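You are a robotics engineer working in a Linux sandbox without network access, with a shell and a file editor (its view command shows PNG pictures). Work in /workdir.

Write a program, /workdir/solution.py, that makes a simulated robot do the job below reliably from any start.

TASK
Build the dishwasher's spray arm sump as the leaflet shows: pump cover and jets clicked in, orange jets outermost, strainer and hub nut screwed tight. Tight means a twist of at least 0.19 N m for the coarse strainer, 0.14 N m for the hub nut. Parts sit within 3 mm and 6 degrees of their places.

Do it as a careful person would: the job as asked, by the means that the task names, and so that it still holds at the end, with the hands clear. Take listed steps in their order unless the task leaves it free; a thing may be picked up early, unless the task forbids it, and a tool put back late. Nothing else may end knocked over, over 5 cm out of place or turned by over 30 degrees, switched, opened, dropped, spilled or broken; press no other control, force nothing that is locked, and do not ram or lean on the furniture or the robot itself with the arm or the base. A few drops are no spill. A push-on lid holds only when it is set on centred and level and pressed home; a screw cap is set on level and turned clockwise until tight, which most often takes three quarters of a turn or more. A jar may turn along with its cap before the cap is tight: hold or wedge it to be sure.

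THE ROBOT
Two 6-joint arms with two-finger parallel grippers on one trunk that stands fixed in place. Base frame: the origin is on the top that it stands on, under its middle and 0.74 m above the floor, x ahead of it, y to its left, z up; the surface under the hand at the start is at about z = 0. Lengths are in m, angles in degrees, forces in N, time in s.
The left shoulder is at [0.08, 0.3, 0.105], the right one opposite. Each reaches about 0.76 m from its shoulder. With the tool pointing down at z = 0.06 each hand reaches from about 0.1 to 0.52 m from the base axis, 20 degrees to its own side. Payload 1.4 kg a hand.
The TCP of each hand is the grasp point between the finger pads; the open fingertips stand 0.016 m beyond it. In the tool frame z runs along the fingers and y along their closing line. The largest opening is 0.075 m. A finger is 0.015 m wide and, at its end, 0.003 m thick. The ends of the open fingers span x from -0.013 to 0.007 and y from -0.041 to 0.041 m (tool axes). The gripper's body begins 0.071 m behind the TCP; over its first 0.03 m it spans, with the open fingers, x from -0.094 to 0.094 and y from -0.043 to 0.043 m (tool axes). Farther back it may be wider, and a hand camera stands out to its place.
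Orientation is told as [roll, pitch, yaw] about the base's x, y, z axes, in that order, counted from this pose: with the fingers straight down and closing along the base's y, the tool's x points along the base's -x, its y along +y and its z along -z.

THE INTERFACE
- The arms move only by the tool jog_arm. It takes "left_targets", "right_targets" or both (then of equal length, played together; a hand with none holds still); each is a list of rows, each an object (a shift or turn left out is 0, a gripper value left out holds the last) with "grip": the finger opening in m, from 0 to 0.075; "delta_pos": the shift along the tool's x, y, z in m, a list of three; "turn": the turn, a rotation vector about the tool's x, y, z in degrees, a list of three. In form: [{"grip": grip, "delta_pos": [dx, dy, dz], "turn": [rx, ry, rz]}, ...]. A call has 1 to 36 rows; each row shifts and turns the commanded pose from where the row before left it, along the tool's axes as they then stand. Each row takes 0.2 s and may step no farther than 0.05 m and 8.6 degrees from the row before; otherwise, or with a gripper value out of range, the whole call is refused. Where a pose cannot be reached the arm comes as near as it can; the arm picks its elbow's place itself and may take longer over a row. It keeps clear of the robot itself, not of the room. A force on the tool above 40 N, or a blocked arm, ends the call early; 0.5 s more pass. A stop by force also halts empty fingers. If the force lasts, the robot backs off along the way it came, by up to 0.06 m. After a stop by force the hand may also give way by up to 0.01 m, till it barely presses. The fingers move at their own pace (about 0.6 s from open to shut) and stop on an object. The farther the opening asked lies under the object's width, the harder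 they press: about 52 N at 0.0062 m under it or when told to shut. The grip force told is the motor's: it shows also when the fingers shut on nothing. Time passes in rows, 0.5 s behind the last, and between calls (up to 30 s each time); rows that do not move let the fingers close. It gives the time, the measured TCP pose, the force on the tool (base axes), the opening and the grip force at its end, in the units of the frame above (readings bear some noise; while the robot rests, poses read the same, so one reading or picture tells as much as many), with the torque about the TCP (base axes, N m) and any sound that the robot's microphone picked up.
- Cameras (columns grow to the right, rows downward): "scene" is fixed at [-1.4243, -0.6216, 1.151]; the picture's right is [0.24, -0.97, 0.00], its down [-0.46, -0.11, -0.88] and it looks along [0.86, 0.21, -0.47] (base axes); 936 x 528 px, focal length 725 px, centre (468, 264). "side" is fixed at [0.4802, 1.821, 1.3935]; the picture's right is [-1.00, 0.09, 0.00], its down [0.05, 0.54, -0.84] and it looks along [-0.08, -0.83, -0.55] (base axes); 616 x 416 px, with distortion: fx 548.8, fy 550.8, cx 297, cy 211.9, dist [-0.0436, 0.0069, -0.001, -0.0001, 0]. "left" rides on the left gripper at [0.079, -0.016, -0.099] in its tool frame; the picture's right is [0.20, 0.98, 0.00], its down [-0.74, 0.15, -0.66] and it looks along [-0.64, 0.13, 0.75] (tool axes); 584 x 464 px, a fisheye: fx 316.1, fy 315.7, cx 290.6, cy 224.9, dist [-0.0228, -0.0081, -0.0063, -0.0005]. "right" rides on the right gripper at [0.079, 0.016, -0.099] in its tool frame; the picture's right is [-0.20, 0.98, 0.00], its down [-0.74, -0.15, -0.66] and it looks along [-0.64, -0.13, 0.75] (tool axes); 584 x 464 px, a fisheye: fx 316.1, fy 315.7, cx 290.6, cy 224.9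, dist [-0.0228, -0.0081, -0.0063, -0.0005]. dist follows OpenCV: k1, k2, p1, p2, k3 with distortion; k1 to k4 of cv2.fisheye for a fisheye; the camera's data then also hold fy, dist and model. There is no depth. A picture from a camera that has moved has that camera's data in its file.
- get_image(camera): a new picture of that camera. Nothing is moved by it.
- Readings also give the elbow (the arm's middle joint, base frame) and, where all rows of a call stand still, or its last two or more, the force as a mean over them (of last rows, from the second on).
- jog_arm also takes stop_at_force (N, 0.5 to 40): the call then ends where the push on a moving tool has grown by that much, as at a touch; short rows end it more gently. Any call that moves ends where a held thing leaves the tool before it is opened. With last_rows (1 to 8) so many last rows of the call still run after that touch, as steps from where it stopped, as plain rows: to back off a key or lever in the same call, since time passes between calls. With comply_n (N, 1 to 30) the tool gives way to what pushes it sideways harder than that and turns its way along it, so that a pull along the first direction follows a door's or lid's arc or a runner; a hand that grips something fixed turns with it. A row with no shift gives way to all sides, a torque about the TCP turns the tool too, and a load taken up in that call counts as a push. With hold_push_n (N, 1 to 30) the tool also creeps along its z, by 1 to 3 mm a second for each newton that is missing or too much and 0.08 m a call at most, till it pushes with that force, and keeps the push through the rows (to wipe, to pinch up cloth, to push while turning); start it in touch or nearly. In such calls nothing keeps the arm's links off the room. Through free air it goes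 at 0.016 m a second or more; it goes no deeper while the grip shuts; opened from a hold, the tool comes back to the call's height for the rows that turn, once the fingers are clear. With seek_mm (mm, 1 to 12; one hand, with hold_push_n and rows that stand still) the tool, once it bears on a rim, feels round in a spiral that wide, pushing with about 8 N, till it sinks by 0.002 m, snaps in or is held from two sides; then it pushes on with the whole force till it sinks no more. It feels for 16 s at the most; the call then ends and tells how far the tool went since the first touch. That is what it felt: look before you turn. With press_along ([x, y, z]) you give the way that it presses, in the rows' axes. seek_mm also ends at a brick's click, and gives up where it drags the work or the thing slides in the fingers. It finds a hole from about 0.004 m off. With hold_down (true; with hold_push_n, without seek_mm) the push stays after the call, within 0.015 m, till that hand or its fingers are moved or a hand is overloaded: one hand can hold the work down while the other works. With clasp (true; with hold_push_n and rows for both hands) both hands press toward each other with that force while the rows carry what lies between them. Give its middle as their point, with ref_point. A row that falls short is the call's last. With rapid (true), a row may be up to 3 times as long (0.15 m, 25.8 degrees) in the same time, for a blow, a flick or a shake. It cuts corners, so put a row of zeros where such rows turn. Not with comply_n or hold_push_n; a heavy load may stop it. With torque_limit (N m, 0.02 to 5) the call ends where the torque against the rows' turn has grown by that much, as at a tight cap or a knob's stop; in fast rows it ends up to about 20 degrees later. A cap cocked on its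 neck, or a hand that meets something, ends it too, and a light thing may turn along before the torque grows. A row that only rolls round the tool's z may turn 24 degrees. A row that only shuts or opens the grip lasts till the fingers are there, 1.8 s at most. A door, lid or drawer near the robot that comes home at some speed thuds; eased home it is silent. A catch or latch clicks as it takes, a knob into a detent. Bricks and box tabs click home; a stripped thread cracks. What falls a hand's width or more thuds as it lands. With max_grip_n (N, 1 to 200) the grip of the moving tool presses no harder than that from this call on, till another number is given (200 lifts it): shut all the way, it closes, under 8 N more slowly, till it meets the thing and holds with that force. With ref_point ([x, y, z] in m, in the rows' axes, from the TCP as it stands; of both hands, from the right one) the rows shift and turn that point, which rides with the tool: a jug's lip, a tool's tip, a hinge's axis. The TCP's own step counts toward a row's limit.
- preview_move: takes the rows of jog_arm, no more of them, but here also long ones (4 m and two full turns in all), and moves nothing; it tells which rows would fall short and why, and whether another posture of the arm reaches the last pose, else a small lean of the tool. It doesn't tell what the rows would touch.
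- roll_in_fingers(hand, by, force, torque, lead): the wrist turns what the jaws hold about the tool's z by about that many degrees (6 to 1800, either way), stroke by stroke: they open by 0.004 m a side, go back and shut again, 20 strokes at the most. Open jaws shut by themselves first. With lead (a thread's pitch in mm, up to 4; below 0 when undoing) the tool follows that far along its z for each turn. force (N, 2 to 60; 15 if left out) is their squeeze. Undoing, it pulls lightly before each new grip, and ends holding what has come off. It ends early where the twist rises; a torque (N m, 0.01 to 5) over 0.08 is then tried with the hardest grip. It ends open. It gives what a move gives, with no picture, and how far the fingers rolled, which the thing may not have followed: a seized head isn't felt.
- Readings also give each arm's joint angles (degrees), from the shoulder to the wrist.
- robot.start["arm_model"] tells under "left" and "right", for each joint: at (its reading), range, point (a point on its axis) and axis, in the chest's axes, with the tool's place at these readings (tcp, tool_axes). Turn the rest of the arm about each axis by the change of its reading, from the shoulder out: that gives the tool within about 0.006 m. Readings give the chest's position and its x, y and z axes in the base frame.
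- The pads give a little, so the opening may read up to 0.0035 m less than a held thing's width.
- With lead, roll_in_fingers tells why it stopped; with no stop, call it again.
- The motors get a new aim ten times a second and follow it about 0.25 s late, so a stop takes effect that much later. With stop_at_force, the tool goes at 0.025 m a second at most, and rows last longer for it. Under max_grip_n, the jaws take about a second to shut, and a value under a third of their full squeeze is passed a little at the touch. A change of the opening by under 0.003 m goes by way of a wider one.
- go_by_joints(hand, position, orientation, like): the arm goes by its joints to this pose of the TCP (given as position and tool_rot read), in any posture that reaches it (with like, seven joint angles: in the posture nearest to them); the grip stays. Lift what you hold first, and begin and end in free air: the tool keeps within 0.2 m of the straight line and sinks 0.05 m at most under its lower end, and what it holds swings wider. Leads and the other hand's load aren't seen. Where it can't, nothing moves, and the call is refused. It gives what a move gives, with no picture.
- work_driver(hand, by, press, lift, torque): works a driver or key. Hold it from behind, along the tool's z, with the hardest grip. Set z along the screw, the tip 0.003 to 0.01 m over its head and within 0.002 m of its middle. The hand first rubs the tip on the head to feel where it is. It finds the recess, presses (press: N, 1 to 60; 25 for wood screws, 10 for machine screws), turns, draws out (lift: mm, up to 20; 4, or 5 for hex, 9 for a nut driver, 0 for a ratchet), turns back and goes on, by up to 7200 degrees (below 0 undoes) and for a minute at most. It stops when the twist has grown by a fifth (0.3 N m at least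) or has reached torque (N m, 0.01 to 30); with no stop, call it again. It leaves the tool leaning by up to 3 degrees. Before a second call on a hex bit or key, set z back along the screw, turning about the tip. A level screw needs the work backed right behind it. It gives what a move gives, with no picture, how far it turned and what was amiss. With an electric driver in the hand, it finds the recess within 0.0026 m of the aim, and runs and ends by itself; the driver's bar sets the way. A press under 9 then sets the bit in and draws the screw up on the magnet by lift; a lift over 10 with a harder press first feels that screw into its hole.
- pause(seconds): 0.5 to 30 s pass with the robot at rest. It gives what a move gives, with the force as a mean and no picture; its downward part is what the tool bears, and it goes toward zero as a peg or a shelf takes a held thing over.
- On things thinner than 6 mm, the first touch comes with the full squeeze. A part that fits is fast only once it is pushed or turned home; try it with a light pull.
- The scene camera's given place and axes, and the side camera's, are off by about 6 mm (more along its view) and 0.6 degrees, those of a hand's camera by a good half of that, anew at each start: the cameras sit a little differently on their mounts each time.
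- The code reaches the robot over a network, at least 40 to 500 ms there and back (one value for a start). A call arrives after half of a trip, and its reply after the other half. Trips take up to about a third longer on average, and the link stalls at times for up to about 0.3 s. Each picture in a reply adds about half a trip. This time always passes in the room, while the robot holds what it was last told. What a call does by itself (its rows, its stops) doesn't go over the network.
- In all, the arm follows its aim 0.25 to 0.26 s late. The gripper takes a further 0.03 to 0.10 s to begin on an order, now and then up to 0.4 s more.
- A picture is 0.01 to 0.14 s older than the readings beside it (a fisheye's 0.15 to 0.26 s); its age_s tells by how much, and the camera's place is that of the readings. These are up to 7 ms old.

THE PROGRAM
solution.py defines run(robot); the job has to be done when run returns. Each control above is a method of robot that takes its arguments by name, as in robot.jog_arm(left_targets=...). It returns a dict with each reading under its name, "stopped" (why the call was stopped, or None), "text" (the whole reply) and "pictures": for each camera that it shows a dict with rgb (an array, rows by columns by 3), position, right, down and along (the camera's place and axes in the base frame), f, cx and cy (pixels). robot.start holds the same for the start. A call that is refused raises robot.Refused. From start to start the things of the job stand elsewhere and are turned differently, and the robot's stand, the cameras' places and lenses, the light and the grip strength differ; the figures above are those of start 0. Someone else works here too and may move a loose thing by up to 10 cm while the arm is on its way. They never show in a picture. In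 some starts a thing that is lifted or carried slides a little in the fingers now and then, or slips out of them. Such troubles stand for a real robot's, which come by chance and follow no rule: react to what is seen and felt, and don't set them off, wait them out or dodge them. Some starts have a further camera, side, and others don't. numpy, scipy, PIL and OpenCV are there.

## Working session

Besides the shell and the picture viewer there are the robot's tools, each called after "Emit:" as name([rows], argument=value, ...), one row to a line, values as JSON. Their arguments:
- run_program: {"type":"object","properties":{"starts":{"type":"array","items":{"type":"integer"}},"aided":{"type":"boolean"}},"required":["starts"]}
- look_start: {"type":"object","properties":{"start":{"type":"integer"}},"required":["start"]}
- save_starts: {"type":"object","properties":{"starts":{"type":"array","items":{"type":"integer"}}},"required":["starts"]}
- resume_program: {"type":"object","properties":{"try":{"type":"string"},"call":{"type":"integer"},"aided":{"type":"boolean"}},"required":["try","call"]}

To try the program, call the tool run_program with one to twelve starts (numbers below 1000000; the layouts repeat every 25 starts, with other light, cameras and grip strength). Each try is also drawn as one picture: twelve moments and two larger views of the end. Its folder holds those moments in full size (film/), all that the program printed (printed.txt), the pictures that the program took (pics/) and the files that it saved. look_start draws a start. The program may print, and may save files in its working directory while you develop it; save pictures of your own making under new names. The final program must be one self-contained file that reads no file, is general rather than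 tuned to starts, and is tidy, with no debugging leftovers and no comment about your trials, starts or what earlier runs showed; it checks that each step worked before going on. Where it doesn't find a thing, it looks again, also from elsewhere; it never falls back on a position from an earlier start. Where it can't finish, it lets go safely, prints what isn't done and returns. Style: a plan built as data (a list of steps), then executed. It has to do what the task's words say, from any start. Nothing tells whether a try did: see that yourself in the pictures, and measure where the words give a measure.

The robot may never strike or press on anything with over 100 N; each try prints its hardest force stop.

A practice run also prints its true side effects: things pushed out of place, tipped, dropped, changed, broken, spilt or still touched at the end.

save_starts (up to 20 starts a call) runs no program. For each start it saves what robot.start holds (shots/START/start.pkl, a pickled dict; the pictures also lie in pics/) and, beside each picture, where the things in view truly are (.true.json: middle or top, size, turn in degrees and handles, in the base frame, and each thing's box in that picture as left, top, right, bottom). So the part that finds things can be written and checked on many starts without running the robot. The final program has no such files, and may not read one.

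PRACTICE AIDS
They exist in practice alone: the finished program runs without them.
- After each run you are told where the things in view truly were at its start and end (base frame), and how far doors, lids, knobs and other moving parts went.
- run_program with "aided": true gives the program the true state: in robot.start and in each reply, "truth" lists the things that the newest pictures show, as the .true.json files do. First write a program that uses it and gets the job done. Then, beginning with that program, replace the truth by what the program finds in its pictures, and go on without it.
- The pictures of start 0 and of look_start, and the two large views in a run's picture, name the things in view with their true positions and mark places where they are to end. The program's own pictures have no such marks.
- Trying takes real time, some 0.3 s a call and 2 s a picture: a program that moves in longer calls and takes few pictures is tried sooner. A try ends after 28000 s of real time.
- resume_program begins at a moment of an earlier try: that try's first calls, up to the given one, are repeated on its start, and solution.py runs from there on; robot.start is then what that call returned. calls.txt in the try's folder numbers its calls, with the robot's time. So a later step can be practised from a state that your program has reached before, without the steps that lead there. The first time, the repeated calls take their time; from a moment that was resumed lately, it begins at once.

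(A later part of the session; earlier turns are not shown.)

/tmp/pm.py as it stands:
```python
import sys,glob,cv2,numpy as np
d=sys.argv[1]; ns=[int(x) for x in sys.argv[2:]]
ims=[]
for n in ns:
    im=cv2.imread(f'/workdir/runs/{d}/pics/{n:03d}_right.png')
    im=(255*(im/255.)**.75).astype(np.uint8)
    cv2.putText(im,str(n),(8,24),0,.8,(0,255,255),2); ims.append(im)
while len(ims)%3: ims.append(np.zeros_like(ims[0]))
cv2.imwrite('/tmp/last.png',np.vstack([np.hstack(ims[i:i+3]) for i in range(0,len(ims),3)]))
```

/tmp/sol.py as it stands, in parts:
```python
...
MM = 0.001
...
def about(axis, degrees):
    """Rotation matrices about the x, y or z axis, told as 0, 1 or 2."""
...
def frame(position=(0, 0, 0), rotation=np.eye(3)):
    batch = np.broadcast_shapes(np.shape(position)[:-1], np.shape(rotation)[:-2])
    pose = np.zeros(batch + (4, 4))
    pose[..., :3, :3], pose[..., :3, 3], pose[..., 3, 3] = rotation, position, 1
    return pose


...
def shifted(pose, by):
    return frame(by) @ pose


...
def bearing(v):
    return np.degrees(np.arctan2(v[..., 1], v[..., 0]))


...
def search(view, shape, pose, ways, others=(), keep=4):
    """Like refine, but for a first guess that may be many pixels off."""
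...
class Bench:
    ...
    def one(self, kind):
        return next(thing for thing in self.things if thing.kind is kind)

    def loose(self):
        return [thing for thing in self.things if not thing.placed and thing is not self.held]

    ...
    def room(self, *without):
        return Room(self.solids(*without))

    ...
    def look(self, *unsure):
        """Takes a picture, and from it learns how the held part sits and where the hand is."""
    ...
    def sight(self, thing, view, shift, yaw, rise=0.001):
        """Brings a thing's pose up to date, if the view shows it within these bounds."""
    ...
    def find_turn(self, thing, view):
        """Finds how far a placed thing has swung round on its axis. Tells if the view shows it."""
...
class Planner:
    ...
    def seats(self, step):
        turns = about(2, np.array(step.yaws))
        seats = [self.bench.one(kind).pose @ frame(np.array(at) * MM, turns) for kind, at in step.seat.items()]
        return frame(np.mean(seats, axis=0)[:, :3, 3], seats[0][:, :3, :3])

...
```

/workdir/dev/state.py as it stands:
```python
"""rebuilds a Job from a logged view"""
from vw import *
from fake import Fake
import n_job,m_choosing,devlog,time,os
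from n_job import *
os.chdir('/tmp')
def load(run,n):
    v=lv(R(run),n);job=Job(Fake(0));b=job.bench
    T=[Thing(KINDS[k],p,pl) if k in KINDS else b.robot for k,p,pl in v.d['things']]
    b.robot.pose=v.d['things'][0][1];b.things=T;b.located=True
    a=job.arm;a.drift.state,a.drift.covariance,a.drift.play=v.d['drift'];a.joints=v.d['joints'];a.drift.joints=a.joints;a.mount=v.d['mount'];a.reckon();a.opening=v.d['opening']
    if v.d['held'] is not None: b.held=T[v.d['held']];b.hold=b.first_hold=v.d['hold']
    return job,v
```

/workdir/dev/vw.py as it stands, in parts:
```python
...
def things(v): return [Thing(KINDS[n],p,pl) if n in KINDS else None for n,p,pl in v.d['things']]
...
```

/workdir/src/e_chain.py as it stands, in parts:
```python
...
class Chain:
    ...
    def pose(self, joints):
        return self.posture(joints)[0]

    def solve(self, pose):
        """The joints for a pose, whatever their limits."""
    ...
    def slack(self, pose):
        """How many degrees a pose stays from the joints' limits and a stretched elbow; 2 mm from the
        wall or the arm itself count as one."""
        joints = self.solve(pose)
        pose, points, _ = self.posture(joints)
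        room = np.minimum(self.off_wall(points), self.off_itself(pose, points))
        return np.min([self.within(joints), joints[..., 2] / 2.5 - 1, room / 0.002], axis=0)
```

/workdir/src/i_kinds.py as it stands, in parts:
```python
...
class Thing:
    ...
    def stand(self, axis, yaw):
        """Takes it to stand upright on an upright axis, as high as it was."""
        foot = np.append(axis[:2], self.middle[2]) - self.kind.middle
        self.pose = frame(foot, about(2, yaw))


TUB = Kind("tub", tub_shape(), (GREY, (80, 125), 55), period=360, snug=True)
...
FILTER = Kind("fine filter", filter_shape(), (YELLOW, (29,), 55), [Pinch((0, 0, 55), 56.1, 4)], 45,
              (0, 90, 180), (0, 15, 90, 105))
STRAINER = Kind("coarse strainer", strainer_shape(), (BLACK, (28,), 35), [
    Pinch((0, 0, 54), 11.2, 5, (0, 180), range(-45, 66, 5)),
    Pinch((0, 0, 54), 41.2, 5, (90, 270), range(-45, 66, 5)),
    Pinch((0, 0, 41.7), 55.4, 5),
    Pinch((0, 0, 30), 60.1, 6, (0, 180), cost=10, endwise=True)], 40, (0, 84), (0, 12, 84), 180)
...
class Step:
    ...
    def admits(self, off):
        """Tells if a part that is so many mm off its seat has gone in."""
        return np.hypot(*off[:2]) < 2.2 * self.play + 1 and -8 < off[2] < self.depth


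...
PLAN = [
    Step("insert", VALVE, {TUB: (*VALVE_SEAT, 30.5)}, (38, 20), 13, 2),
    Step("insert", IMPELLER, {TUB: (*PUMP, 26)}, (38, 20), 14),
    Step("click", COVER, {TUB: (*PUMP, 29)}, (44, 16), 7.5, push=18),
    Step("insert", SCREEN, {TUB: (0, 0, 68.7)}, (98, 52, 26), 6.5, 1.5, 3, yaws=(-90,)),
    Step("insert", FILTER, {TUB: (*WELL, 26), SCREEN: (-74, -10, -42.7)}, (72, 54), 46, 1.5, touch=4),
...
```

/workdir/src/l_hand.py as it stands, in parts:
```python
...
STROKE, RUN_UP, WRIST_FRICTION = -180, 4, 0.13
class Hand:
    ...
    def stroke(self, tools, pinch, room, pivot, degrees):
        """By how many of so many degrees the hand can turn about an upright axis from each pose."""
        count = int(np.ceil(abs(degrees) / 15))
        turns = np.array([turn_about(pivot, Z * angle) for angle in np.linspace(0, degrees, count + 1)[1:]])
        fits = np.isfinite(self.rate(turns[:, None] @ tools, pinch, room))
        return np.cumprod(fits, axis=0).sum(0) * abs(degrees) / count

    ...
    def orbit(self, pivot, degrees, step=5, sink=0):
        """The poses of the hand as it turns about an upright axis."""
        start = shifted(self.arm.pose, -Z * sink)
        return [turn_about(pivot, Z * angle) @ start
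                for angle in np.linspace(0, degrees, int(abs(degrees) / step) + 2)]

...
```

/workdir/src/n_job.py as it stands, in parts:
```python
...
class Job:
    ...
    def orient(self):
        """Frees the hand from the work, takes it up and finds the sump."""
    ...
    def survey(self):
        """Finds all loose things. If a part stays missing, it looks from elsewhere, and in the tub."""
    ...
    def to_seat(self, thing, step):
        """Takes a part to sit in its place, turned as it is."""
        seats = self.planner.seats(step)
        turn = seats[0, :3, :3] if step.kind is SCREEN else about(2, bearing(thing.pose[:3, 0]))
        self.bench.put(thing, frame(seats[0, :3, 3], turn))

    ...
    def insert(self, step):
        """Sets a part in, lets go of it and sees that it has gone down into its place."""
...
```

```bash
cd /workdir; cat > dev/replay218.py <<'E'
import sys; sys.path.insert(0,'/workdir/dev')
from state import *
import json
from PIL import Image
import devlog
devlog.F=sys.stdout; devlog.view=lambda *a,**k:0
job,v=load('026_start218',250)
b,a=job.bench,job.arm
def pic(n):
    d=json.load(open('/workdir/runs/025_start218/pics/%03d_right.json'%n)); d['rgb']=np.array(Image.open('/workdir/runs/025_start218/pics/%03d_right.png'%n).convert('RGB')); return d
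cur=[0]
class R_:
    def get_image(s,camera): return dict(pictures={'right':pic(cur[0])})
a.robot=R_()
st=json.load(open('/workdir/runs/025_start218/pics/000_right.json'))
fil,stn=b.one(FILTER),b.one(STRAINER); step=PLAN[5]
print('filter',fil.pose[:3,3]*1000,'tub',b.one(TUB).pose[:3,3]*1000, 'seat',job.planner.seats(PLAN[4])[0,:3,3]*1000)
b.pinch=STRAINER.pinches[1]; a.opening=0.0405
b.held=None; b.things.remove(stn)
for n in (204,210,212,225):
    cur[0]=n; print('--',n); view=b.look(fil)
    # mask the strainer crudely
    b.sight(fil,view,0.001,3)
job.to_seat(fil,PLAN[4]); b.things.append(stn); stn.placed=True
pivot=job.planner.seats(step)[0,:3,3]; print('pivot',pivot*1000)
a.opening=0.058
for n in (232,234,236,238,241,243):
    cur[0]=n; stn.pose=frame(pivot+Z*.005,about(2,-109)); print('--',n); view=b.look(stn)
    for h in (-6,0,5,10,14):
      for yaw in (-109,):
        stn.pose=frame(pivot+Z*h*MM,about(2,yaw)); print('h',h,end=' ')
        if n!=232: b.find_turn(stn,view)
        b.sight(stn,view,0.001,8,0.002)
E
dev/py dev/replay218.py 2>&1 | cut -c1-170
```

```text
python3.13: can't open file '/workdir/dev/dev/replay218.py': [Errno 2] No such file or directory
```

```bash
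cd /workdir; dev/py replay218.py 2>&1 | cut -c1-150 | sed 's/coarse strainer//' | awk '/^h/{printf "%s ",$0; if($0~/sight/)print ""; next}{print}' | cut -c1-150
```

```text
filter [422.1 -94.3  25.6] tub [ 429.3 -168.3    0. ] seat [419.8 -94.6  25.6]
-- 204
  look 0 0.56 221 moved [-1.5 -0.7 0.0] [-0.3 0.1 0.3] resid [-0.1 -0.1 0.1] 
  sight fine filter 0.61 131 by [-0.6 -0.4 0.2] [0.1 -0.0 0.0] at [421.4 -94.6 56.9] 
-- 210
  look 0 0.53 212 moved [0.9 -1.4 -1.2] [-0.3 0.0 -0.1] resid [0.1 -0.1 -0.1] 
  sight fine filter 0.57 118 by [-0.3 -0.1 0.1] [-0.0 -0.0 -0.0] at [421.1 -94.7 56.9] 
-- 212
  look 0 0.54 211 moved [0.2 -0.3 -0.1] [-0.1 -0.0 0.0] resid [0.1 -0.0 -0.0] 
  sight fine filter 0.60 123 by [-0.0 -0.1 0.1] [0.1 -0.0 0.0] at [421.1 -94.8 57.1] 
-- 225
  look 0 0.60 250 moved [0.2 -0.4 -0.6] [-0.1 0.1 -0.1] resid [0.1 0.0 -0.0] 
  sight fine filter 0.47 88 by [0.5 -0.8 -0.4] [-0.0 -0.0 0.0] at [421.6 -95.6 56.7] 
pivot [419.8 -94.6  47.6]
-- 232
  look 0 0.71 486 moved [-1.8 1.0 -0.8] [0.0 0.2 0.0] resid [-0.3 -0.0 -0.2] 
h -6   sight  0.49 24 by [0.5 0.2 1.0] [0.0 -0.0 -1.2] at [420.3 -94.4 72.7]  
h 0   sight  0.83 90 by [1.8 0.7 5.4] [-0.1 -0.2 -1.3] at [421.6 -93.8 83.0]  
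h 5   sight  0.83 90 by [1.5 0.9 0.7] [-0.1 -0.2 -1.5] at [421.3 -93.7 83.4]  
h 10   sight  0.83 90 by [1.3 1.0 -3.9] [-0.1 -0.1 -1.8] at [421.1 -93.6 83.7]  
h 14   sight  0.82 89 by [1.1 1.1 -7.6] [-0.1 -0.1 -1.9] at [420.9 -93.4 84.0]  
-- 234
  look 0 0.81 630 moved [0.3 0.0 0.8] [-0.0 -0.2 0.1] resid [0.2 -0.0 0.1] 
h -6   turn 0.55 27 -110.59    sight  0.48 36 by [-2.7 0.4 -0.7] [0.0 0.1 11.4] at [417.1 -94.2 70.9] 
h 0   turn 0.72 82 -111.07    sight  0.74 83 by [2.4 0.6 4.7] [0.1 -0.1 0.4] at [422.2 -93.9 82.4] 
h 5   turn 0.75 84 -110.12    sight  0.75 84 by [1.7 0.2 1.6] [0.0 -0.0 -0.6] at [421.5 -94.3 84.2] 
h 10   turn 0.74 83 -110.39    sight  0.74 83 by [0.9 -0.2 -1.3] [-0.0 0.0 -0.4] at [420.7 -94.7 86.4] 
h 14   turn 0.69 77 -110.96    sight  0.72 81 by [0.2 -0.6 -3.2] [-0.1 0.1 0.1] at [420.0 -95.1 88.5] 
-- 236
  look 0 0.84 618 moved [0.6 -0.3 -0.7] [0.1 0.2 -0.1] resid [0.2 -0.2 -0.1] 
h -6   turn 0.48 23 -111.17    sight  0.53 48 by [-3.0 2.1 -2.2] [0.1 0.1 -1.4] at [416.8 -92.4 69.5] 
h 0   turn 0.73 80 -110.78    sight  0.74 80 by [2.5 0.1 4.4] [0.0 -0.1 0.2] at [422.3 -94.4 82.1] 
h 5   turn 0.75 82 -110.84    sight  0.75 81 by [1.7 0.1 1.1] [0.0 -0.0 0.2] at [421.5 -94.5 83.8] 
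h 10   turn 0.73 79 -110.96    sight  0.74 80 by [0.8 -0.0 -2.0] [-0.0 0.0 0.3] at [420.6 -94.6 85.7] 
h 14   turn 0.64 68 -110.95    sight  0.69 74 by [-0.4 0.2 -3.3] [-0.0 0.1 0.2] at [419.4 -94.3 88.4] 
-- 238
  look 0 0.78 542 moved [-0.1 0.0 1.2] [-0.0 -0.2 -0.0] resid [-0.1 0.1 0.1] 
h -6   turn 0.87 11 -104.74    sight  0.68 11 by [0.3 -0.6 -0.5] [-0.0 -0.0 2.1] at [420.1 -95.1 71.2] 
h 0   turn 0.39 2 -77.11    sight  0.91 29 by [2.3 1.3 3.3] [0.1 -0.1 -0.4] at [422.2 -93.2 80.9] 
h 5   turn 0.92 29 -109.20    sight  0.93 29 by [1.6 0.2 1.5] [0.0 -0.0 -0.2] at [421.4 -94.4 84.2] 
h 10   turn 0.94 26 -103.37    sight  0.94 25 by [0.9 -0.9 -0.5] [-0.0 -0.0 0.6] at [420.7 -95.5 87.2] 
h 14   turn 0.94 25 -97.16    sight  0.94 24 by [0.4 -1.8 -1.9] [-0.1 -0.0 -0.1] at [420.2 -96.4 89.7] 
-- 241
  look 0 0.77 447 moved [0.3 -0.6 -0.3] [-0.0 0.0 -0.2] resid [0.2 0.3 0.0] 
h -6   turn 0.68 41 -109.76    sight  0.69 41 by [-0.8 -0.1 -0.5] [-0.0 0.0 -0.0] at [419.0 -94.7 71.2] 
h 0   turn 0.69 77 -114.21    sight  0.72 81 by [2.0 1.3 3.9] [0.1 -0.1 -0.3] at [421.8 -93.2 81.6] 
h 5   turn 0.73 82 -114.51    sight  0.73 82 by [1.8 0.4 0.8] [-0.0 -0.1 0.0] at [421.6 -94.2 83.4] 
h 10   turn 0.71 79 -112.86    sight  0.72 80 by [1.5 -0.6 -2.3] [-0.1 -0.1 -1.2] at [421.4 -95.1 85.3] 
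h 14   turn 0.64 72 -113.71    sight  0.67 75 by [0.9 -1.8 -3.3] [-0.1 -0.0 0.3] at [420.7 -96.3 88.3] 
-- 243
  look 0 0.80 593 moved [0.1 0.2 -0.1] [-0.1 0.2 0.1] resid [0.6 0.4 0.2] 
h -6   turn 0.53 20 -99.62    sight  0.52 21 by [-0.9 -0.6 -1.3] [-0.0 0.0 6.8] at [418.9 -95.2 70.4] 
h 0   turn 0.71 45 -90.56    sight  0.72 46 by [3.0 0.6 1.8] [0.1 -0.1 0.2] at [422.8 -94.0 79.5] 
h 5   turn 0.74 43 -119.07    sight  0.74 43 by [2.3 -0.6 -0.1] [-0.0 -0.1 1.3] at [422.1 -95.1 82.6] 
h 10   turn 0.68 38 -116.44    sight  0.66 36 by [1.2 -1.4 -2.2] [-0.1 -0.1 -3.5] at [421.0 -96.0 85.5] 
h 14   turn 0.26 11 -176.02    sight  0.40 20 by [0.5 -1.4 -2.9] [-0.1 -0.0 1.5] at [420.3 -95.9 88.8] 
```

```bash
cd /workdir; sed '/^for n in (204/,$d' dev/replay218.py > dev/replay218b.py; cat >> dev/replay218b.py <<'E'
job.to_seat(fil,PLAN[4]); a.opening=0.058
seq=iter([245,247,249,251,254,256,258,260,262,265,267,269,271,273,275,277,279])
def look_from(j):
    cur[0]=next(seq); return b.look()
job.look_from=look_from
devlog.F=open('/dev/null','w')
job.orient(); 
devlog.F=open('/tmp/o.txt','w',buffering=1)
job.survey()
seat=job.planner.seats(step)[0]
for t in b.loose():
    if t.kind is STRAINER: print('strainer',(t.pose-seat)[:3,3]*1000,t.pose[:3,2]*100,step.admits((t.pose - seat)[:3, 3] / MM))
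E
dev/py replay218b.py 2>&1 | cut -c1-150; grep -A14 "spot coarse" /tmp/o.txt | cut -c1-170 | head -50
```

```text
filter [422.1 -94.3  25.6] tub [ 429.3 -168.3    0. ] seat [419.8 -94.6  25.6]
strainer [-341.5  335.1   15.6] [ -3.5 -86.4 -50.2] False
   spot coarse strainer 0.43 [87.5 205.0 0.0] 0
     tilt 0 [(-10, (0.24), 7), (-10, (0.26), 6), (-15, (0.2), 7)]
     tilt 84 [(-10, (0.26), 83), (-12, (0.13), 84), (-12, (0.12), 84)]
   spot coarse strainer 0.34 [75.0 -207.5 0.0] 0
     tilt 0 [(-67, (0.24), 14), (-81, (0.2), 8), (-82, (0.21), 17)]
     tilt 84 [(-36, (0.31), 72), (-41, (0.29), 73), (-43, (0.29), 73)]
   spot coarse strainer 0.31 [532.5 -7.5 0.0] 0
     tilt 0 [(-10, (0.35), 6), (-14, (0.34), 9), (-32, (0.26), 1)]
     tilt 84 [(-3, (0.38), 85), (-3, (0.38), 85), (-8, (0.36), 78)]
   spot coarse strainer 0.21 [77.5 -357.5 0.0] 0
     tilt 0 [(-42, (0.26), 16), (-42, (0.26), 18), (-62, (0.2), 16)]
     tilt 84 [(-36, (0.22), 85), (-37, (0.22), 85), (-38, (0.21), 83)]
   spot coarse strainer 0.20 [57.5 -0.0 0.0] 0
     tilt 0 [(-57, (0.18), 10), (-62, (0.17), 7), (-67, (0.16), 8)]
     tilt 84 [(-26, (0.31), 89), (-33, (0.21), 83), (-33, (0.21), 83)]
   spot coarse strainer 0.18 [545.0 -187.5 0.0] 0
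     tilt 0 [(-14, (0.31), 6), (-19, (0.29), 4), (-27, (0.25), 7)]
     tilt 84 [(10, (0.47), 90), (-7, (0.35), 89), (-8, (0.34), 95)]
   spot coarse strainer 0.17 [545.0 -87.5 0.0] 0
     tilt 0 [(1, (0.41), 7), (-11, (0.3), 1), (-13, (0.28), 4)]
     tilt 84 [(14, (0.51), 90), (7, (0.47), 92), (6, (0.46), 92)]
   spot coarse strainer 0.14 [535.0 30.0 0.0] 0
     tilt 0 [(-18, (0.33), 7), (-25, (0.3), 4), (-35, (0.26), 3)]
     tilt 84 [(-16, (0.33), 79), (-18, (0.32), 77), (-19, (0.3), 85)]
  find coarse strainer []
  look 0 0.88 162 moved [0.8 0.1 -0.2] [0.0 -0.2 0.0] resid [0.3 -0.0 0.2] 
  look 0 0.80 104 moved [0.1 0.1 -0.2] [0.1 -0.0 -0.0] resid [0.3 -0.1 -0.1] 
  look 0 0.90 303 moved [1.0 0.3 -0.2] [0.0 0.0 0.2] resid [0.3 -0.0 -0.2] 
  look 0 0.88 469 moved [0.5 0.6 -0.4] [0.1 -0.0 0.1] resid [-0.2 0.1 -0.1] 
  look 0 0.82 540 moved [0.1 1.0 -0.7] [-0.1 0.1 0.1] resid [-0.3 0.2 -0.1] 
  look 0 0.79 592 moved [0.6 -0.2 -0.1] [0.1 0.1 0.0] resid [0.6 0.2 0.0] 
  look 0 0.74 383 moved [-0.4 -0.1 -0.8] [-0.3 0.1 -0.0] resid [-0.3 0.4 -0.0] 
  look 0 0.72 338 moved [0.3 -0.9 -0.2] [0.2 0.1 -0.1] resid [0.2 -0.8 -0.3] 
   spot coarse strainer 0.43 [87.5 205.0 0.0] 0
     tilt 0 [(-10, (0.24), 7), (-10, (0.26), 6), (-15, (0.2), 7)]
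     tilt 84 [(-10, (0.26), 83), (-12, (0.13), 84), (-12, (0.12), 84)]
   spot coarse strainer 0.34 [75.0 -207.5 0.0] 0
     tilt 0 [(-67, (0.24), 14), (-81, (0.2), 8), (-82, (0.21), 17)]
     tilt 84 [(-36, (0.31), 72), (-41, (0.29), 73), (-43, (0.29), 73)]
   spot coarse strainer 0.22 [57.5 -2.5 0.0] 0
     tilt 0 [(-47, (0.25), 11), (-53, (0.24), 6), (-65, (0.2), 7)]
     tilt 84 [(-35, (0.29), 92), (-37, (0.24), 90), (-38, (0.28), 91)]
   spot coarse strainer 0.21 [535.0 -7.5 0.0] 0
     tilt 0 [(-20, (0.34), 7), (-27, (0.32), 10), (-50, (0.26), 7)]
     tilt 84 [(-3, (0.39), 86), (-5, (0.38), 86), (-9, (0.36), 91)]
   spot coarse strainer 0.17 [77.5 -357.5 0.0] 0
     tilt 0 [(-42, (0.26), 16), (-43, (0.26), 18), (-62, (0.2), 16)]
     tilt 84 [(-36, (0.22), 85), (-37, (0.22), 84), (-40, (0.21), 84)]
   spot coarse strainer 0.16 [545.0 -92.5 0.0] 0
     tilt 0 [(-42, (0.27), 4), (-59, (0.21), 6), (-59, (0.21), 4)]
```

```bash
cd /workdir; sed '/^b.pinch=STRAINER/,$d' dev/replay218.py > dev/replay218c.py; cat >> dev/replay218c.py <<'E'
print('opening',a.opening,'hold',b.hold[:3,3]*1000)
b.pinch=STRAINER.pinches[1]
for n in (202,204,210,212,225):
    cur[0]=n; print('--',n); view=b.look(fil)
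    b.sight(fil,view,0.001,3)
    print('   off seat',(stn.pose-job.planner.seats(step)[0])[:3,3]*1000)
E
dev/py replay218c.py 2>&1 | cut -c1-170;  python3 /tmp/pm.py 025_start218 191 193 196 198 202 204; sed -n 176,199p runs/025_start218/calls.txt | tr '\n' ';'
```

```text
filter [422.1 -94.3  25.6] tub [ 429.3 -168.3    0. ] seat [419.8 -94.6  25.6]
opening 0.0413 hold [20.5  0.1 59.8]
-- 202
  hold 0.69 81 0.72 85 centre [0.1 0.1 9.8] turn [-0.4 -0.1 0.2]
  look 0 0.78 46 moved [0.2 -0.0 0.4] [0.0 -0.1 -0.0] resid [0.1 -0.1 -0.0] 
  sight fine filter 0 0 by [0.0 0.0 0.0] [0.0 0.0 0.0] at [422.1 -94.3 56.7] 
   off seat [  42.  -373.4  -19.1]
-- 204
  hold 0.77 91 0.78 92 centre [0.1 0.1 9.8] turn [-0.4 -0.1 0.2]
  look 0 0.61 211 moved [-1.5 -0.7 -0.1] [-0.3 0.1 0.3] resid [-0.1 -0.1 0.1] 
  sight fine filter 0.72 123 by [-0.6 -0.4 0.1] [0.1 -0.0 0.0] at [421.4 -94.6 56.8] 
   off seat [-0.8  0.6 71.2]
-- 210
  hold 0.72 84 0.73 86 centre [-0.0 0.1 9.9] turn [-0.3 -0.1 0.2]
  look 0 0.59 207 moved [0.9 -1.4 -1.3] [-0.3 0.0 -0.1] resid [0.1 -0.1 -0.1] 
  sight fine filter 0.72 106 by [-0.2 -0.0 -0.0] [-0.0 -0.0 -0.0] at [421.2 -94.6 56.7] 
   off seat [ 1.  -2.4 49.2]
-- 212
  hold 0.73 85 0.74 87 centre [-0.1 0.1 9.9] turn [-0.3 -0.1 0.2]
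  look 0 0.59 205 moved [0.2 -0.3 -0.1] [-0.1 -0.0 0.0] resid [0.1 -0.0 -0.0] 
  sight fine filter 0.74 111 by [-0.0 -0.1 0.1] [0.0 0.0 0.0] at [421.2 -94.7 56.8] 
   off seat [ 0.2 -0.2 48.6]
-- 225
  hold 0.68 51 0.43 38 centre [0.1 0.2 9.7] turn [-0.2 0.1 0.2]
  look 0 0.60 203 moved [0.1 -0.4 -0.6] [-0.0 0.1 0.0] resid [0.1 -0.0 -0.0] 
  sight fine filter 0.56 32 by [0.4 -0.8 -0.5] [-0.0 0.0 -0.0] at [421.6 -95.5 56.3] 
   off seat [-0.  -1.7 12.6]
176 334.0 s jog_arm;177 335.4 s jog_arm;178 336.9 s jog_arm;179 337.2 s get_image;180 339.3 s jog_arm;181 339.6 s get_image;182 342.0 s jog_arm;183 343.8 s jog_arm;184 346.1 s jog_arm;185 348.3 s jog_arm;186 350.8 s jog_arm;187 352.0 s jog_arm;188 353.8 s jog_arm;189 356.2 s jog_arm;190 357.5 s jog_arm;191 359.3 s jog_arm;192 360.5 s jog_arm;193 360.9 s get_image;194 363.1 s jog_arm;195 369.4 s jog_arm;196 370.6 s jog_arm;197 371.8 s jog_arm;198 373.9 s jog_arm;199 374.2 s get_image;
```

```bash
cd /workdir; python3 - <<'E'
import glob,re,numpy as np
for name,z0 in (('fine filter',57),('steel screen',81)):
  for d in sorted(glob.glob('runs/02[0126]_*/dev.txt')+glob.glob('runs/01[789]_*/dev.txt')):
    on=False;zs=[]
    for l in open(d):
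        if l.startswith('====='): cur=l
        if 'SEATED' in l and name in cur: on=True; se=l.strip()
        if on and l.startswith('  sight '+name):
            m=re.search(r'sight \D+ ([\d.]+) (\d+) by .* at \[(.*?)\]',l)
            if float(m[1])>.4 and int(m[2])>10: zs.append((float(m[3].split()[2])-z0,float(m[1]),int(m[2])))
    if zs:
        z=np.array(zs)
        if np.abs(z[:,0]).max()>2: print(name,d[5:17],se,np.round(z[:,0],1).tolist(),z[:,1].tolist())
E
grep -h "  down" runs/02[0126]_*/dev.txt | wc -l; for d in runs/02[0126]_*/dev.txt; do awk '/===== screw coarse/{p=1} /===== insert thrust/{p=0} p&&/  down/{printf "%s ",$2}' $d; done
```

```text
steel screen 017_start109 SEATED [2.3 1.5 -1.4] [-1.4, -1.7, -2.0, -1.5, -1.7, -1.8, -1.4, -1.5, -2.1, -1.6, -1.9, -2.1, -1.3, -1.3, -1.8, -1.2, -1.8, -2.5, -1.6, -1.6, -2.2] [0.76, 0.75, 0.75, 0.61, 0.66, 0.65, 0.53, 0.61, 0.6, 0.53, 0.62, 0.61, 0.8, 0.69, 0.54, 0.6, 0.51, 0.55, 0.63, 0.64, 0.62]
steel screen 017_start119 SEATED [-0.7 -1.6 -1.0] [-1.4, -1.4, -2.4, -1.5, -1.7, -2.1] [0.87, 0.79, 0.65, 0.87, 0.87, 0.67]
steel screen 021_start176 SEATED [0.6 -0.8 -1.0] [-1.2, -1.2, -1.5, -1.3, -1.4, -2.0, -1.4, -1.4, -1.6, -1.4, -1.7, -2.2] [0.83, 0.75, 0.71, 0.77, 0.77, 0.77, 0.81, 0.78, 0.74, 0.79, 0.78, 0.72]
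steel screen 021_start197 SEATED [-0.2 1.5 -0.8] [-1.3, -1.5, -2.1] [0.84, 0.76, 0.71]
steel screen 022_start183 SEATED [1.9 -0.2 -1.1] [-1.4, -1.1, -1.5, -2.1] [0.78, 0.74, 0.74, 0.74]
steel screen 022_start192 SEATED [-0.4 1.6 -0.8] [-1.0, -1.3, -2.1] [0.88, 0.84, 0.7]
363
7.64 4.42 4.09 37.52 6.06 4.87 4.94 6.72 4.28 4.80 4.61 4.57 5.74 10.31 8.69 5.56 4.64 5.00 4.14 6.72 6.68 6.49 5.31 10.13 4.67 
```

```bash
cd /workdir; python3 /tmp/pm.py 025_start218 166 168 172 175 178 187 191 193 225
```

```text
(no output)
```

View /tmp/last.png

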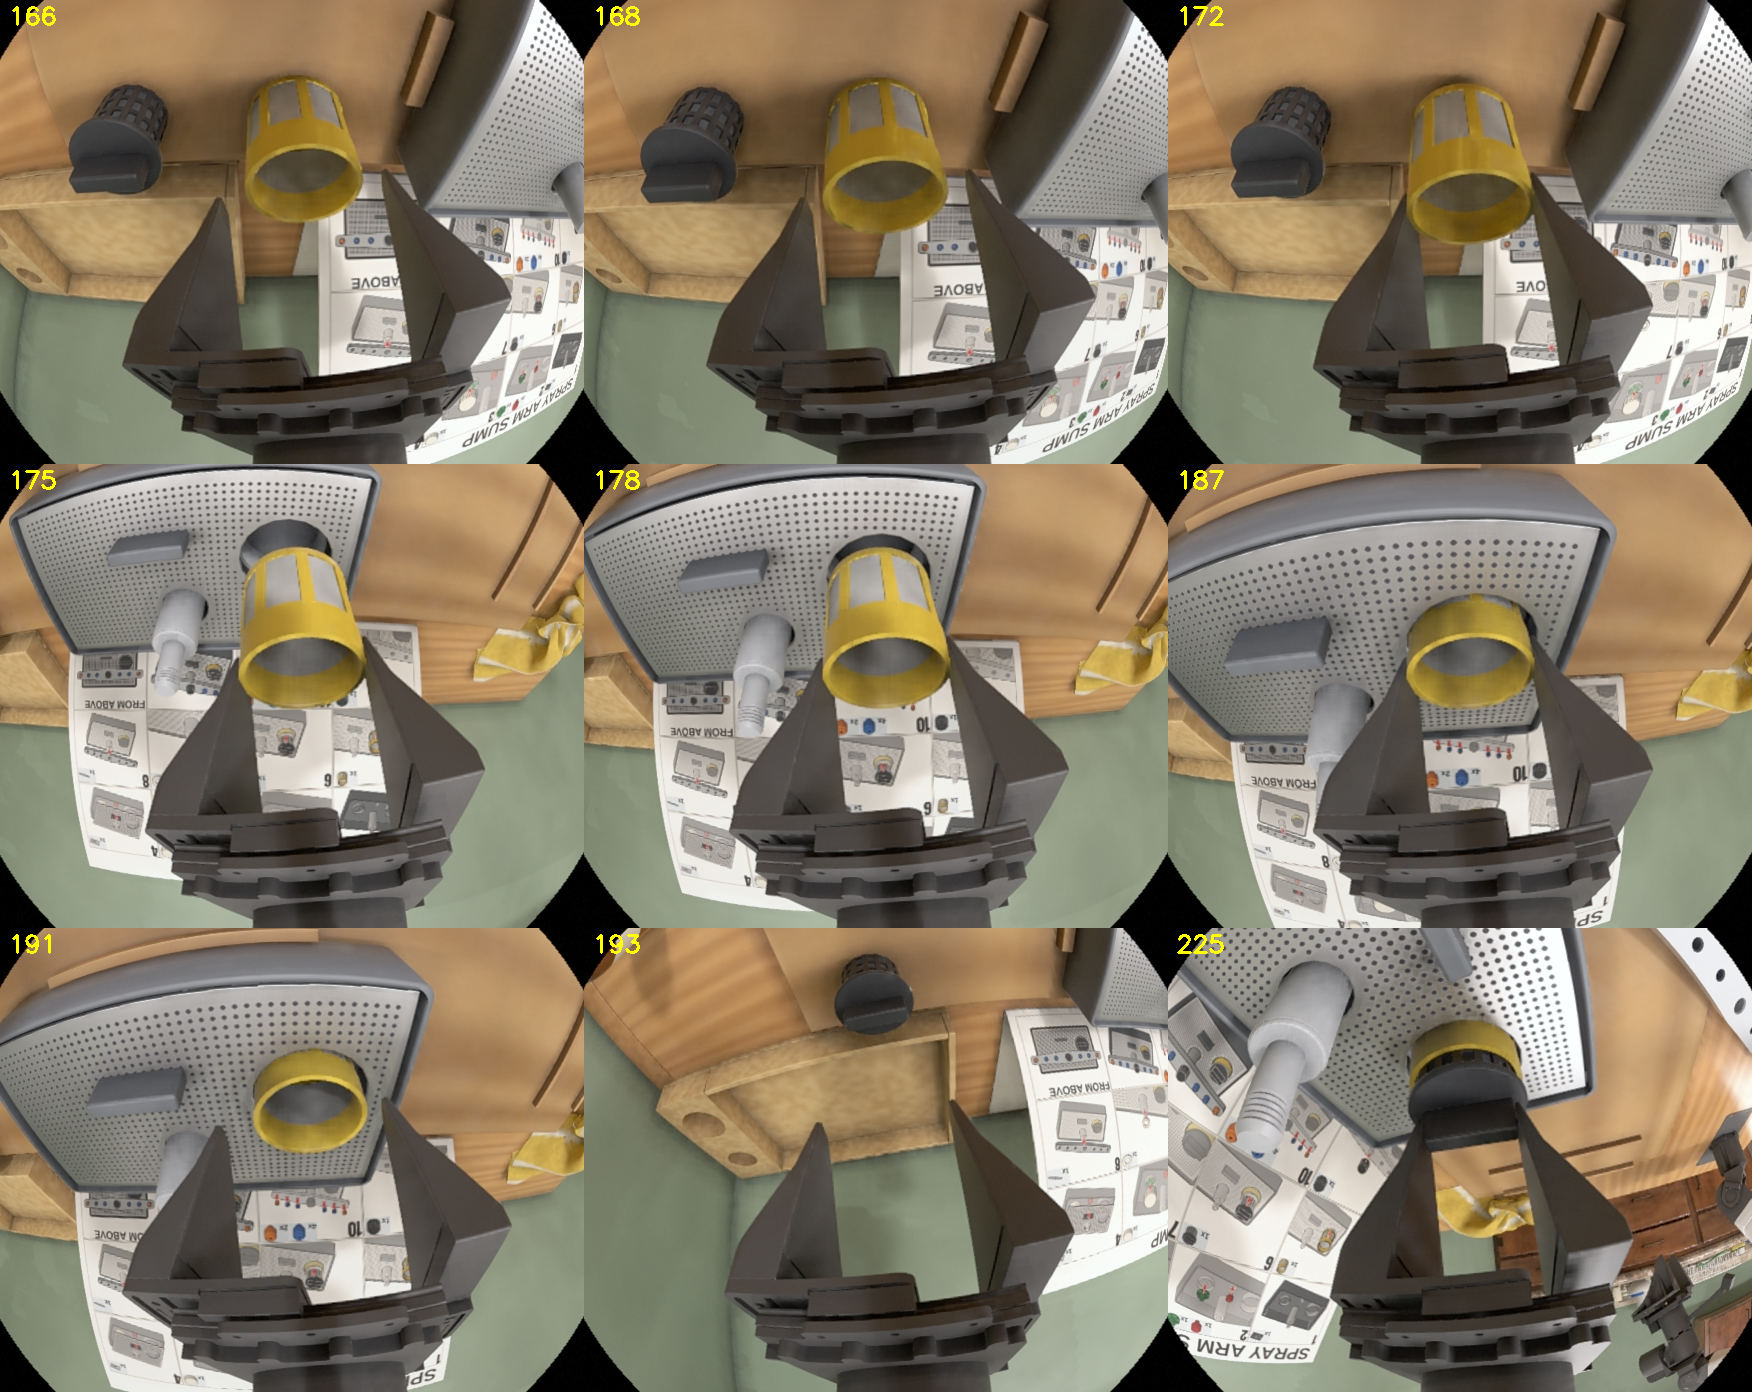

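```bash
cd /workdir; sed '/^b.pinch=STRAINER/,$d' dev/replay218.py > dev/replay218d.py; cat >> dev/replay218d.py <<'E'
import copy
devlog.F=open('/dev/null','w')
b.pinch=STRAINER.pinches[1]
rng=np.random.default_rng(1)
for n in (202,204):
    cur[0]=n; view=b.look(fil)
H=b.hold.copy();F0=fil.pose.copy();D=copy.deepcopy(a.drift)
for k in range(24):
    a.drift=copy.deepcopy(D); b.held=stn; a.opening=0.0413
    b.hold=b.first_hold=shifted(H,rng.normal(size=3)*[.001,.0002,.001]); fil.pose=shifted(F0,rng.normal(size=3)*.001)
    for n in (210,212,225):
        cur[0]=n; view=b.look(fil); b.sight(fil,view,0.001,3)
    off=(stn.pose-job.planner.seats(step)[0])[:3,3]*1000
    b.held=None; stn.placed=True; a.opening=0.058; res=[]
    p0=stn.pose
    for dz in (-25,-20,-15,3,8,13):
        stn.pose=shifted(frame(p0[:3,3],about(2,-109)),Z*dz*MM); stn.stand(job.planner.seats(step)[0,:3,3],-109)
        if k<2:
            cur[0]=232; res.append((dz,b.sight(stn,b.look(stn),0.001,8,0.002)))
    print(k,'filter',(fil.pose-F0)[:3,3]*1000,'off',off,res)
E
time dev/py replay218d.py 2>&1 | cut -c1-170
```

```text
filter [422.1 -94.3  25.6] tub [ 429.3 -168.3    0. ] seat [419.8 -94.6  25.6]
0 filter [-0.5 -1.1 -0.3] off [-0.  -1.2 12.3] [(-25, np.True_), (-20, np.True_), (-15, np.True_), (3, np.True_), (8, np.True_), (13, np.False_)]
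1 filter [-0.5 -1.1 -0.3] off [ 0.  -1.1 12.2] [(-25, np.True_), (-20, np.True_), (-15, np.True_), (3, np.True_), (8, np.True_), (13, np.True_)]
2 filter [-0.5 -0.9 -0.7] off [-0.  -1.4 12.7] []
3 filter [-0.5 -1.1 -0.3] off [ 0.  -1.1 12.2] []
4 filter [-0.5 -1.2 -0.7] off [ 0.  -1.3 12.6] []
5 filter [-0.5 -1.1 -0.6] off [-0.2 -1.8 13. ] []
6 filter [-0.5 -1.1 -0.5] off [ 0.  -1.1 12.4] []
7 filter [-0.5 -1.1 -0.7] off [-0.  -1.3 12.8] []
8 filter [-0.4 -0.9 -0.6] off [-0.1 -1.5 12.6] []
9 filter [-0.5 -1.2 -0.4] off [ 0.  -1.1 12.3] []
10 filter [-0.5 -1.1 -0.6] off [-0.1 -1.6 12.8] []
11 filter [-0.4 -0.7 -0.8] off [-0.3 -2.1 13.1] []
12 filter [-0.5 -0.9 -0.9] off [ 0.  -1.3 12.8] []
13 filter [-0.5 -1.1 -0.7] off [ 0.  -1.1 12.5] []
14 filter [-0.5 -1.1 -0.5] off [-0.1 -1.6 12.8] []
15 filter [-0.5 -0.7 -1.3] off [-0.1 -1.8 13.4] []
16 filter [-0.5 -1.3 -0.2] off [-0.1 -1.4 12.4] []
17 filter [-0.5 -1.  -0.9] off [ 0.1 -1.1 12.7] []
18 filter [-0.5 -1.2 -0.2] off [-0.2 -1.7 12.5] []
19 filter [-0.5 -1.3 -0.3] off [-0.1 -1.3 12.4] []
20 filter [-0.4 -0.6 -1.1] off [-0.3 -4.7 14.8] []
21 filter [-0.5 -1.2 -0.3] off [ 0.  -1.1 12.3] []
22 filter [-0.5 -1.1 -0.8] off [ 0.  -1.2 12.8] []
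23 filter [-0.5 -1.  -0.5] off [-0.1 -1.6 12.7] []
real	0m42.506s
user	1m20.711s
sys	0m0.460s
```

```bash
cd /workdir; sed '/^b.pinch=STRAINER/,$d' dev/replay218.py > dev/replay218e.py; cat >> dev/replay218e.py <<'E'
devlog.F=open('/dev/null','w')
b.pinch=STRAINER.pinches[1]
for n in (202,204,210,212,225):
    cur[0]=n; view=b.look(fil); b.sight(fil,view,0.001,3)
seat=job.planner.seats(step)[0]
print('225 joints',a.joints,'off',(stn.pose-seat)[:3,3]*1000,'yaw',bearing(stn.pose[:3,0]))
b.held=None; stn.placed=True; a.opening=0.058
cur[0]=232; view=b.look(stn)
p=a.pose@frame(Z*.03)@b.hold
print('232 joints',a.joints,'off',(p-seat)[:3,3]*1000,'yaw',bearing(p[:3,0]),p[:3,2]*100)
devlog.F=sys.stdout
for dz in (0,4,8,12):
  for n in (232,234,236,238,241,243):
    stn.pose=shifted(p,Z*dz*MM); stn.stand(seat[:3,3],bearing(p[:3,0])); cur[0]=n
    devlog.F=open('/dev/null','w');view=b.look(stn if n==232 else fil)
    if n!=232: b.find_turn(stn,view)
    devlog.F=sys.stdout;print(dz,n,end='');b.sight(stn,view,0.001,8,0.002)
E
time dev/py replay218e.py 2>&1 | cut -c1-130
```

```text
filter [422.1 -94.3  25.6] tub [ 429.3 -168.3    0. ] seat [419.8 -94.6  25.6]
225 joints [29.  27.3 56.8 83.8 13.  47.6] off [-0.  -1.7 12.6] yaw -11.917684998347386
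232 joints [ 35.   27.4  46.1  96.5 -21.1 -59.7] off [-7.3 -2.2 30.3] yaw -116.84033127116786 [ -2.2   0.2 100. ]
0 232  sight coarse strainer 0.29 34 by [0.1 -0.8 1.7] [-0.0 0.0 1.9] at [421.7 -96.4 109.3] 
0 234  sight coarse strainer 0.25 32 by [0.8 -0.8 0.6] [-0.0 0.0 8.9] at [422.4 -96.3 108.1] 
0 236  sight coarse strainer 0.37 40 by [-0.8 -0.5 -1.4] [-0.0 0.0 6.3] at [420.8 -96.0 106.2] 
0 238  sight coarse strainer 0.31 7 by [0.0 -0.6 -0.7] [-0.0 -0.0 0.1] at [421.6 -96.2 106.8] 
0 241  sight coarse strainer 0.27 34 by [-0.5 -0.5 -0.9] [-0.0 0.0 7.5] at [421.1 -96.0 106.7] 
0 243  sight coarse strainer 0.16 6 by [0.2 -0.2 -0.4] [-0.0 0.0 -0.0] at [421.7 -95.8 107.2] 
4 232  sight coarse strainer 0.30 35 by [-0.5 -0.6 -1.2] [-0.0 0.0 6.2] at [421.0 -96.1 110.3] 
4 234  sight coarse strainer 0.30 39 by [0.6 -1.0 0.3] [-0.0 0.0 6.2] at [422.2 -96.5 111.9] 
4 236  sight coarse strainer 0.28 31 by [-0.9 0.2 -1.2] [-0.0 0.0 0.6] at [420.7 -95.3 110.4] 
4 238  sight coarse strainer 0.42 16 by [0.1 -0.0 0.2] [-0.0 -0.0 -0.0] at [421.7 -95.5 111.7] 
4 241  sight coarse strainer 0.21 30 by [-1.3 0.5 0.4] [0.0 0.0 -3.9] at [420.3 -95.0 111.9] 
4 243  sight coarse strainer 0.16 6 by [-0.5 -0.4 -0.8] [-0.0 0.0 0.1] at [421.1 -95.9 110.7] 
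8 232  sight coarse strainer 0.26 33 by [-0.6 -0.6 -2.3] [-0.0 0.0 4.5] at [421.0 -96.1 113.3] 
8 234  sight coarse strainer 0.41 57 by [-3.0 1.3 -0.3] [0.0 0.1 0.6] at [418.6 -94.2 115.3] 
8 236  sight coarse strainer 0.36 44 by [-1.8 1.1 -1.8] [-0.0 0.1 0.1] at [419.8 -94.4 113.7] 
8 238  sight coarse strainer 0.40 15 by [0.1 -1.1 -1.1] [-0.1 0.0 0.0] at [421.7 -96.6 114.5] 
8 241  sight coarse strainer 0.23 34 by [1.2 -0.8 -0.7] [-0.1 -0.0 2.9] at [422.8 -96.3 114.9] 
8 243  sight coarse strainer 0.29 17 by [-0.6 -0.6 -1.1] [-0.0 0.0 -0.0] at [421.0 -96.1 114.5] 
12 232  sight coarse strainer 0.26 33 by [-1.5 -0.2 -4.7] [-0.0 0.0 0.0] at [420.1 -95.7 114.8] 
12 234  sight coarse strainer 0.40 56 by [-3.5 0.4 -1.6] [-0.0 0.2 0.2] at [418.0 -95.1 117.9] 
12 236  sight coarse strainer 0.38 49 by [-3.0 1.2 -3.4] [0.0 0.2 -2.2] at [418.5 -94.3 116.2] 
12 238  sight coarse strainer 0.41 16 by [-0.1 -2.1 -2.4] [-0.1 0.0 0.1] at [421.5 -97.6 117.2] 
12 241  sight coarse strainer 0.22 33 by [0.8 -1.8 -2.2] [-0.1 -0.0 3.7] at [422.4 -97.4 117.4] 
12 243  sight coarse strainer 0.28 16 by [-1.2 -1.5 -3.1] [-0.1 0.1 0.1] at [420.4 -97.0 116.5] 
real	0m28.744s
user	0m37.877s
sys	0m0.289s
```

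```bash
cd /workdir; sed '/^b.held=None; stn.placed/,$d' dev/replay218e.py > dev/replay218f.py; cat >> dev/replay218f.py <<'E'
pivot=seat[:3,3]; hand=job.hand
deg=-hand.stroke(a.pose[None], b.pinch, b.room(), pivot, STROKE)[0]; print('degrees',deg, 'tool z',a.pose[:3,2]*100)
for p in hand.orbit(pivot,deg,15,0.003): print(a.solve(p), a.chain.slack(p), p[:3,3]*1000)
b.held=None; cur[0]=232; a.opening=.058; b.look(stn); p=a.pose@frame(Z*.03); print('release?',a.solve(p),p[:3,3]*1000,p[:3,2]*100)
E
dev/py replay218f.py 2>&1 | cut -c1-130; grep -h "TW stroke" runs/02[0126]_*/dev.txt | awk '$NF<100{printf "%s/%s/%s ",$3,$7,$NF}' | fold -w 200 | head -20; awk '/===== screw coarse/{p=1} /===== insert thrust/{p=0} p' runs/026_start218/dev.txt | grep -A7 "  down" | cut -c1-250
```

```text
filter [422.1 -94.3  25.6] tub [ 429.3 -168.3    0. ] seat [419.8 -94.6  25.6]
225 joints [29.  27.3 56.8 83.8 13.  47.6] off [-0.  -1.7 12.6] yaw -11.917684998347386
degrees -105.0 tool z [  8.7  33.7 -93.8]
[29.  27.2 57.6 83.  13.  47.6] 21.57723541142444 [ 420.3 -100.3  119.9]
[29.5 25.5 60.4 78.8  9.4 34. ] 24.57785489695925 [419.3 -99.9 119.9]
[30.2 24.3 62.3 75.9  5.2 20.7] 25.26034761883585 [418.3 -99.3 119.9]
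[30.9 23.7 63.2 74.3  0.5  7.7] 25.56983006889003 [417.6 -98.4 119.9]
[31.6 23.8 63.1 74.3 -4.3 -5.3] 25.503288296148355 [417.  -97.4 119.9]
[ 32.2  24.5  62.1  75.6  -8.9 -18.3] 25.062711469314298 [416.7 -96.4 119.9]
[ 32.8  25.7  60.   78.4 -13.2 -31.5] 24.254884727773465 [416.6 -95.2 119.9]
[ 33.3  27.6  57.1  82.5 -16.9 -44.9] 21.188748090444093 [416.8 -94.1 119.9]
[ 33.6  30.   53.2  87.8 -19.8 -58.5] 15.933558322713566 [417.3 -93.1 119.9]
release? [ 33.7  27.1  53.1  89.5 -20.8 -58.4] [409.9 -96.2 140.5] [ 32.8 -16.3 -93. ]
-105.00/0.60/52.08 -90.00/0.69/50.17 -90.00/0.68/48.74 -105.00/27.00/49.64 -105.00/1.15/52.05 -105.00/0.71/51.40 -90.00/0.86/49.07 -90.00/32.15/49.31 -105.00/1.10/53.29 -90.00/1.04/51.50 -90.00/1.67/5
0.32 -90.00/1.52/49.37 -90.00/3.24/48.72 -120.00/1.09/51.70 -90.00/0.97/49.16 -90.00/1.02/48.71 -90.00/32.74/48.30 -105.00/1.29/54.53 -105.00/0.54/51.54 -90.00/0.80/50.38 -90.00/1.41/48.79 -90.00/31.5
6/49.43 -90.00/11.02/49.19 -90.00/1.15/52.05 -90.00/1.20/51.77 -90.00/1.10/49.96 -90.00/1.89/49.41 -105.00/2.00/51.68 -105.00/1.64/50.40 -90.00/1.76/49.23 -90.00/30.35/48.06 -90.00/23.09/48.06 -105.00
/1.18/55.02 -105.00/1.05/51.11 -90.00/0.83/49.89 -90.00/31.42/49.00 -105.00/1.23/51.41 -105.00/1.01/50.16 -90.00/1.22/48.71 -90.00/37.91/48.81 -105.00/0.92/52.62 -90.00/0.56/51.09 -90.00/1.10/49.29 -9
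0.00/18.84/49.61 -120.00/1.82/58.11 -90.00/1.16/51.57 -90.00/1.53/48.65 -90.00/0.98/49.77 -90.00/2.04/48.48 -105.00/0.97/59.27 -105.00/0.73/51.52 -90.00/1.22/50.23 -90.00/0.77/48.93 -90.00/10.44/48.66
 -90.00/0.77/52.78 -105.00/0.78/49.46 -90.00/0.84/50.22 -90.00/17.41/47.53 -105.00/0.70/51.88 -105.00/1.16/49.25 -90.00/0.95/49.20 -90.00/24.49/48.32 -90.00/23.59/48.21 -105.00/1.38/51.65 -90.00/1.23/
49.55 -90.00/1.33/49.35 -90.00/18.89/48.20 -105.00/1.49/51.73 -105.00/0.77/50.69 -90.00/0.50/49.63 -90.00/35.19/49.08 -105.00/1.72/60.19 -105.00/1.45/53.49 -90.00/1.37/50.69 -90.00/0.84/50.23 -90.00/1
4.50/49.80 -105.00/0.95/52.96 -105.00/1.62/51.53 -90.00/1.57/50.61 -90.00/23.90/49.52 -105.00/0.81/51.77 -105.00/1.50/50.35 -90.00/1.86/49.51 -90.00/30.38/49.10 -90.00/1.08/52.67 -90.00/1.29/51.22 -10
5.00/0.88/50.49 -75.00/4.14/48.54 -120.00/0.94/61.53 -90.00/1.65/52.09 -105.00/2.01/50.12 -90.00/1.29/48.63 -90.00/13.19/48.47 -90.00/1.70/53.00 -105.00/1.07/51.91 -90.00/0.67/50.81 -90.00/11.68/49.92
   down 4.67
    c263 r t466 [422.4 -94.5 115.8] w41.3 g40 F [3.8 3.0 1.4] T[-0.16 -0.07 -0.06] lag [-0.2 -0.6 0.8 -0.7 0.1 0.5]  
  hold 0.65 47 0.81 58 centre [2.1 0.0 8.8] turn [0.1 -0.1 -0.1]
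  look 264 0.54 174 moved [-0.4 -0.4 -0.2] [0.0 0.1 0.1] resid [-0.0 -0.1 -0.0] TRUE [421.0 -87.0 83.0] tilt 0 yaw -28.0 err [1.0 -6.8 -0.2]
  sight fine filter 0.52 27 by [-0.5 0.6 0.3] [0.0 0.0 -0.0] at [421.1 -93.8 57.3] TRUE [420.0 -86.0 58.0] tilt 0 yaw -62.0 err [1.6 -8.3 -1.0]
  seat off [1.1 0.2 4.6] [0.4 -0.3 1.2]
    c265 r t469 [421.9 -94.9 115.7] w41.3 g39 F [6.8 4.0 3.0] T[-0.34 0.05 0.11] lag [0.2 -0.7 1.0 -1.0 -0.7 -1.0]  
   TW cmd 145.75 got 146.26 Tz 0.11 w 41.30
```

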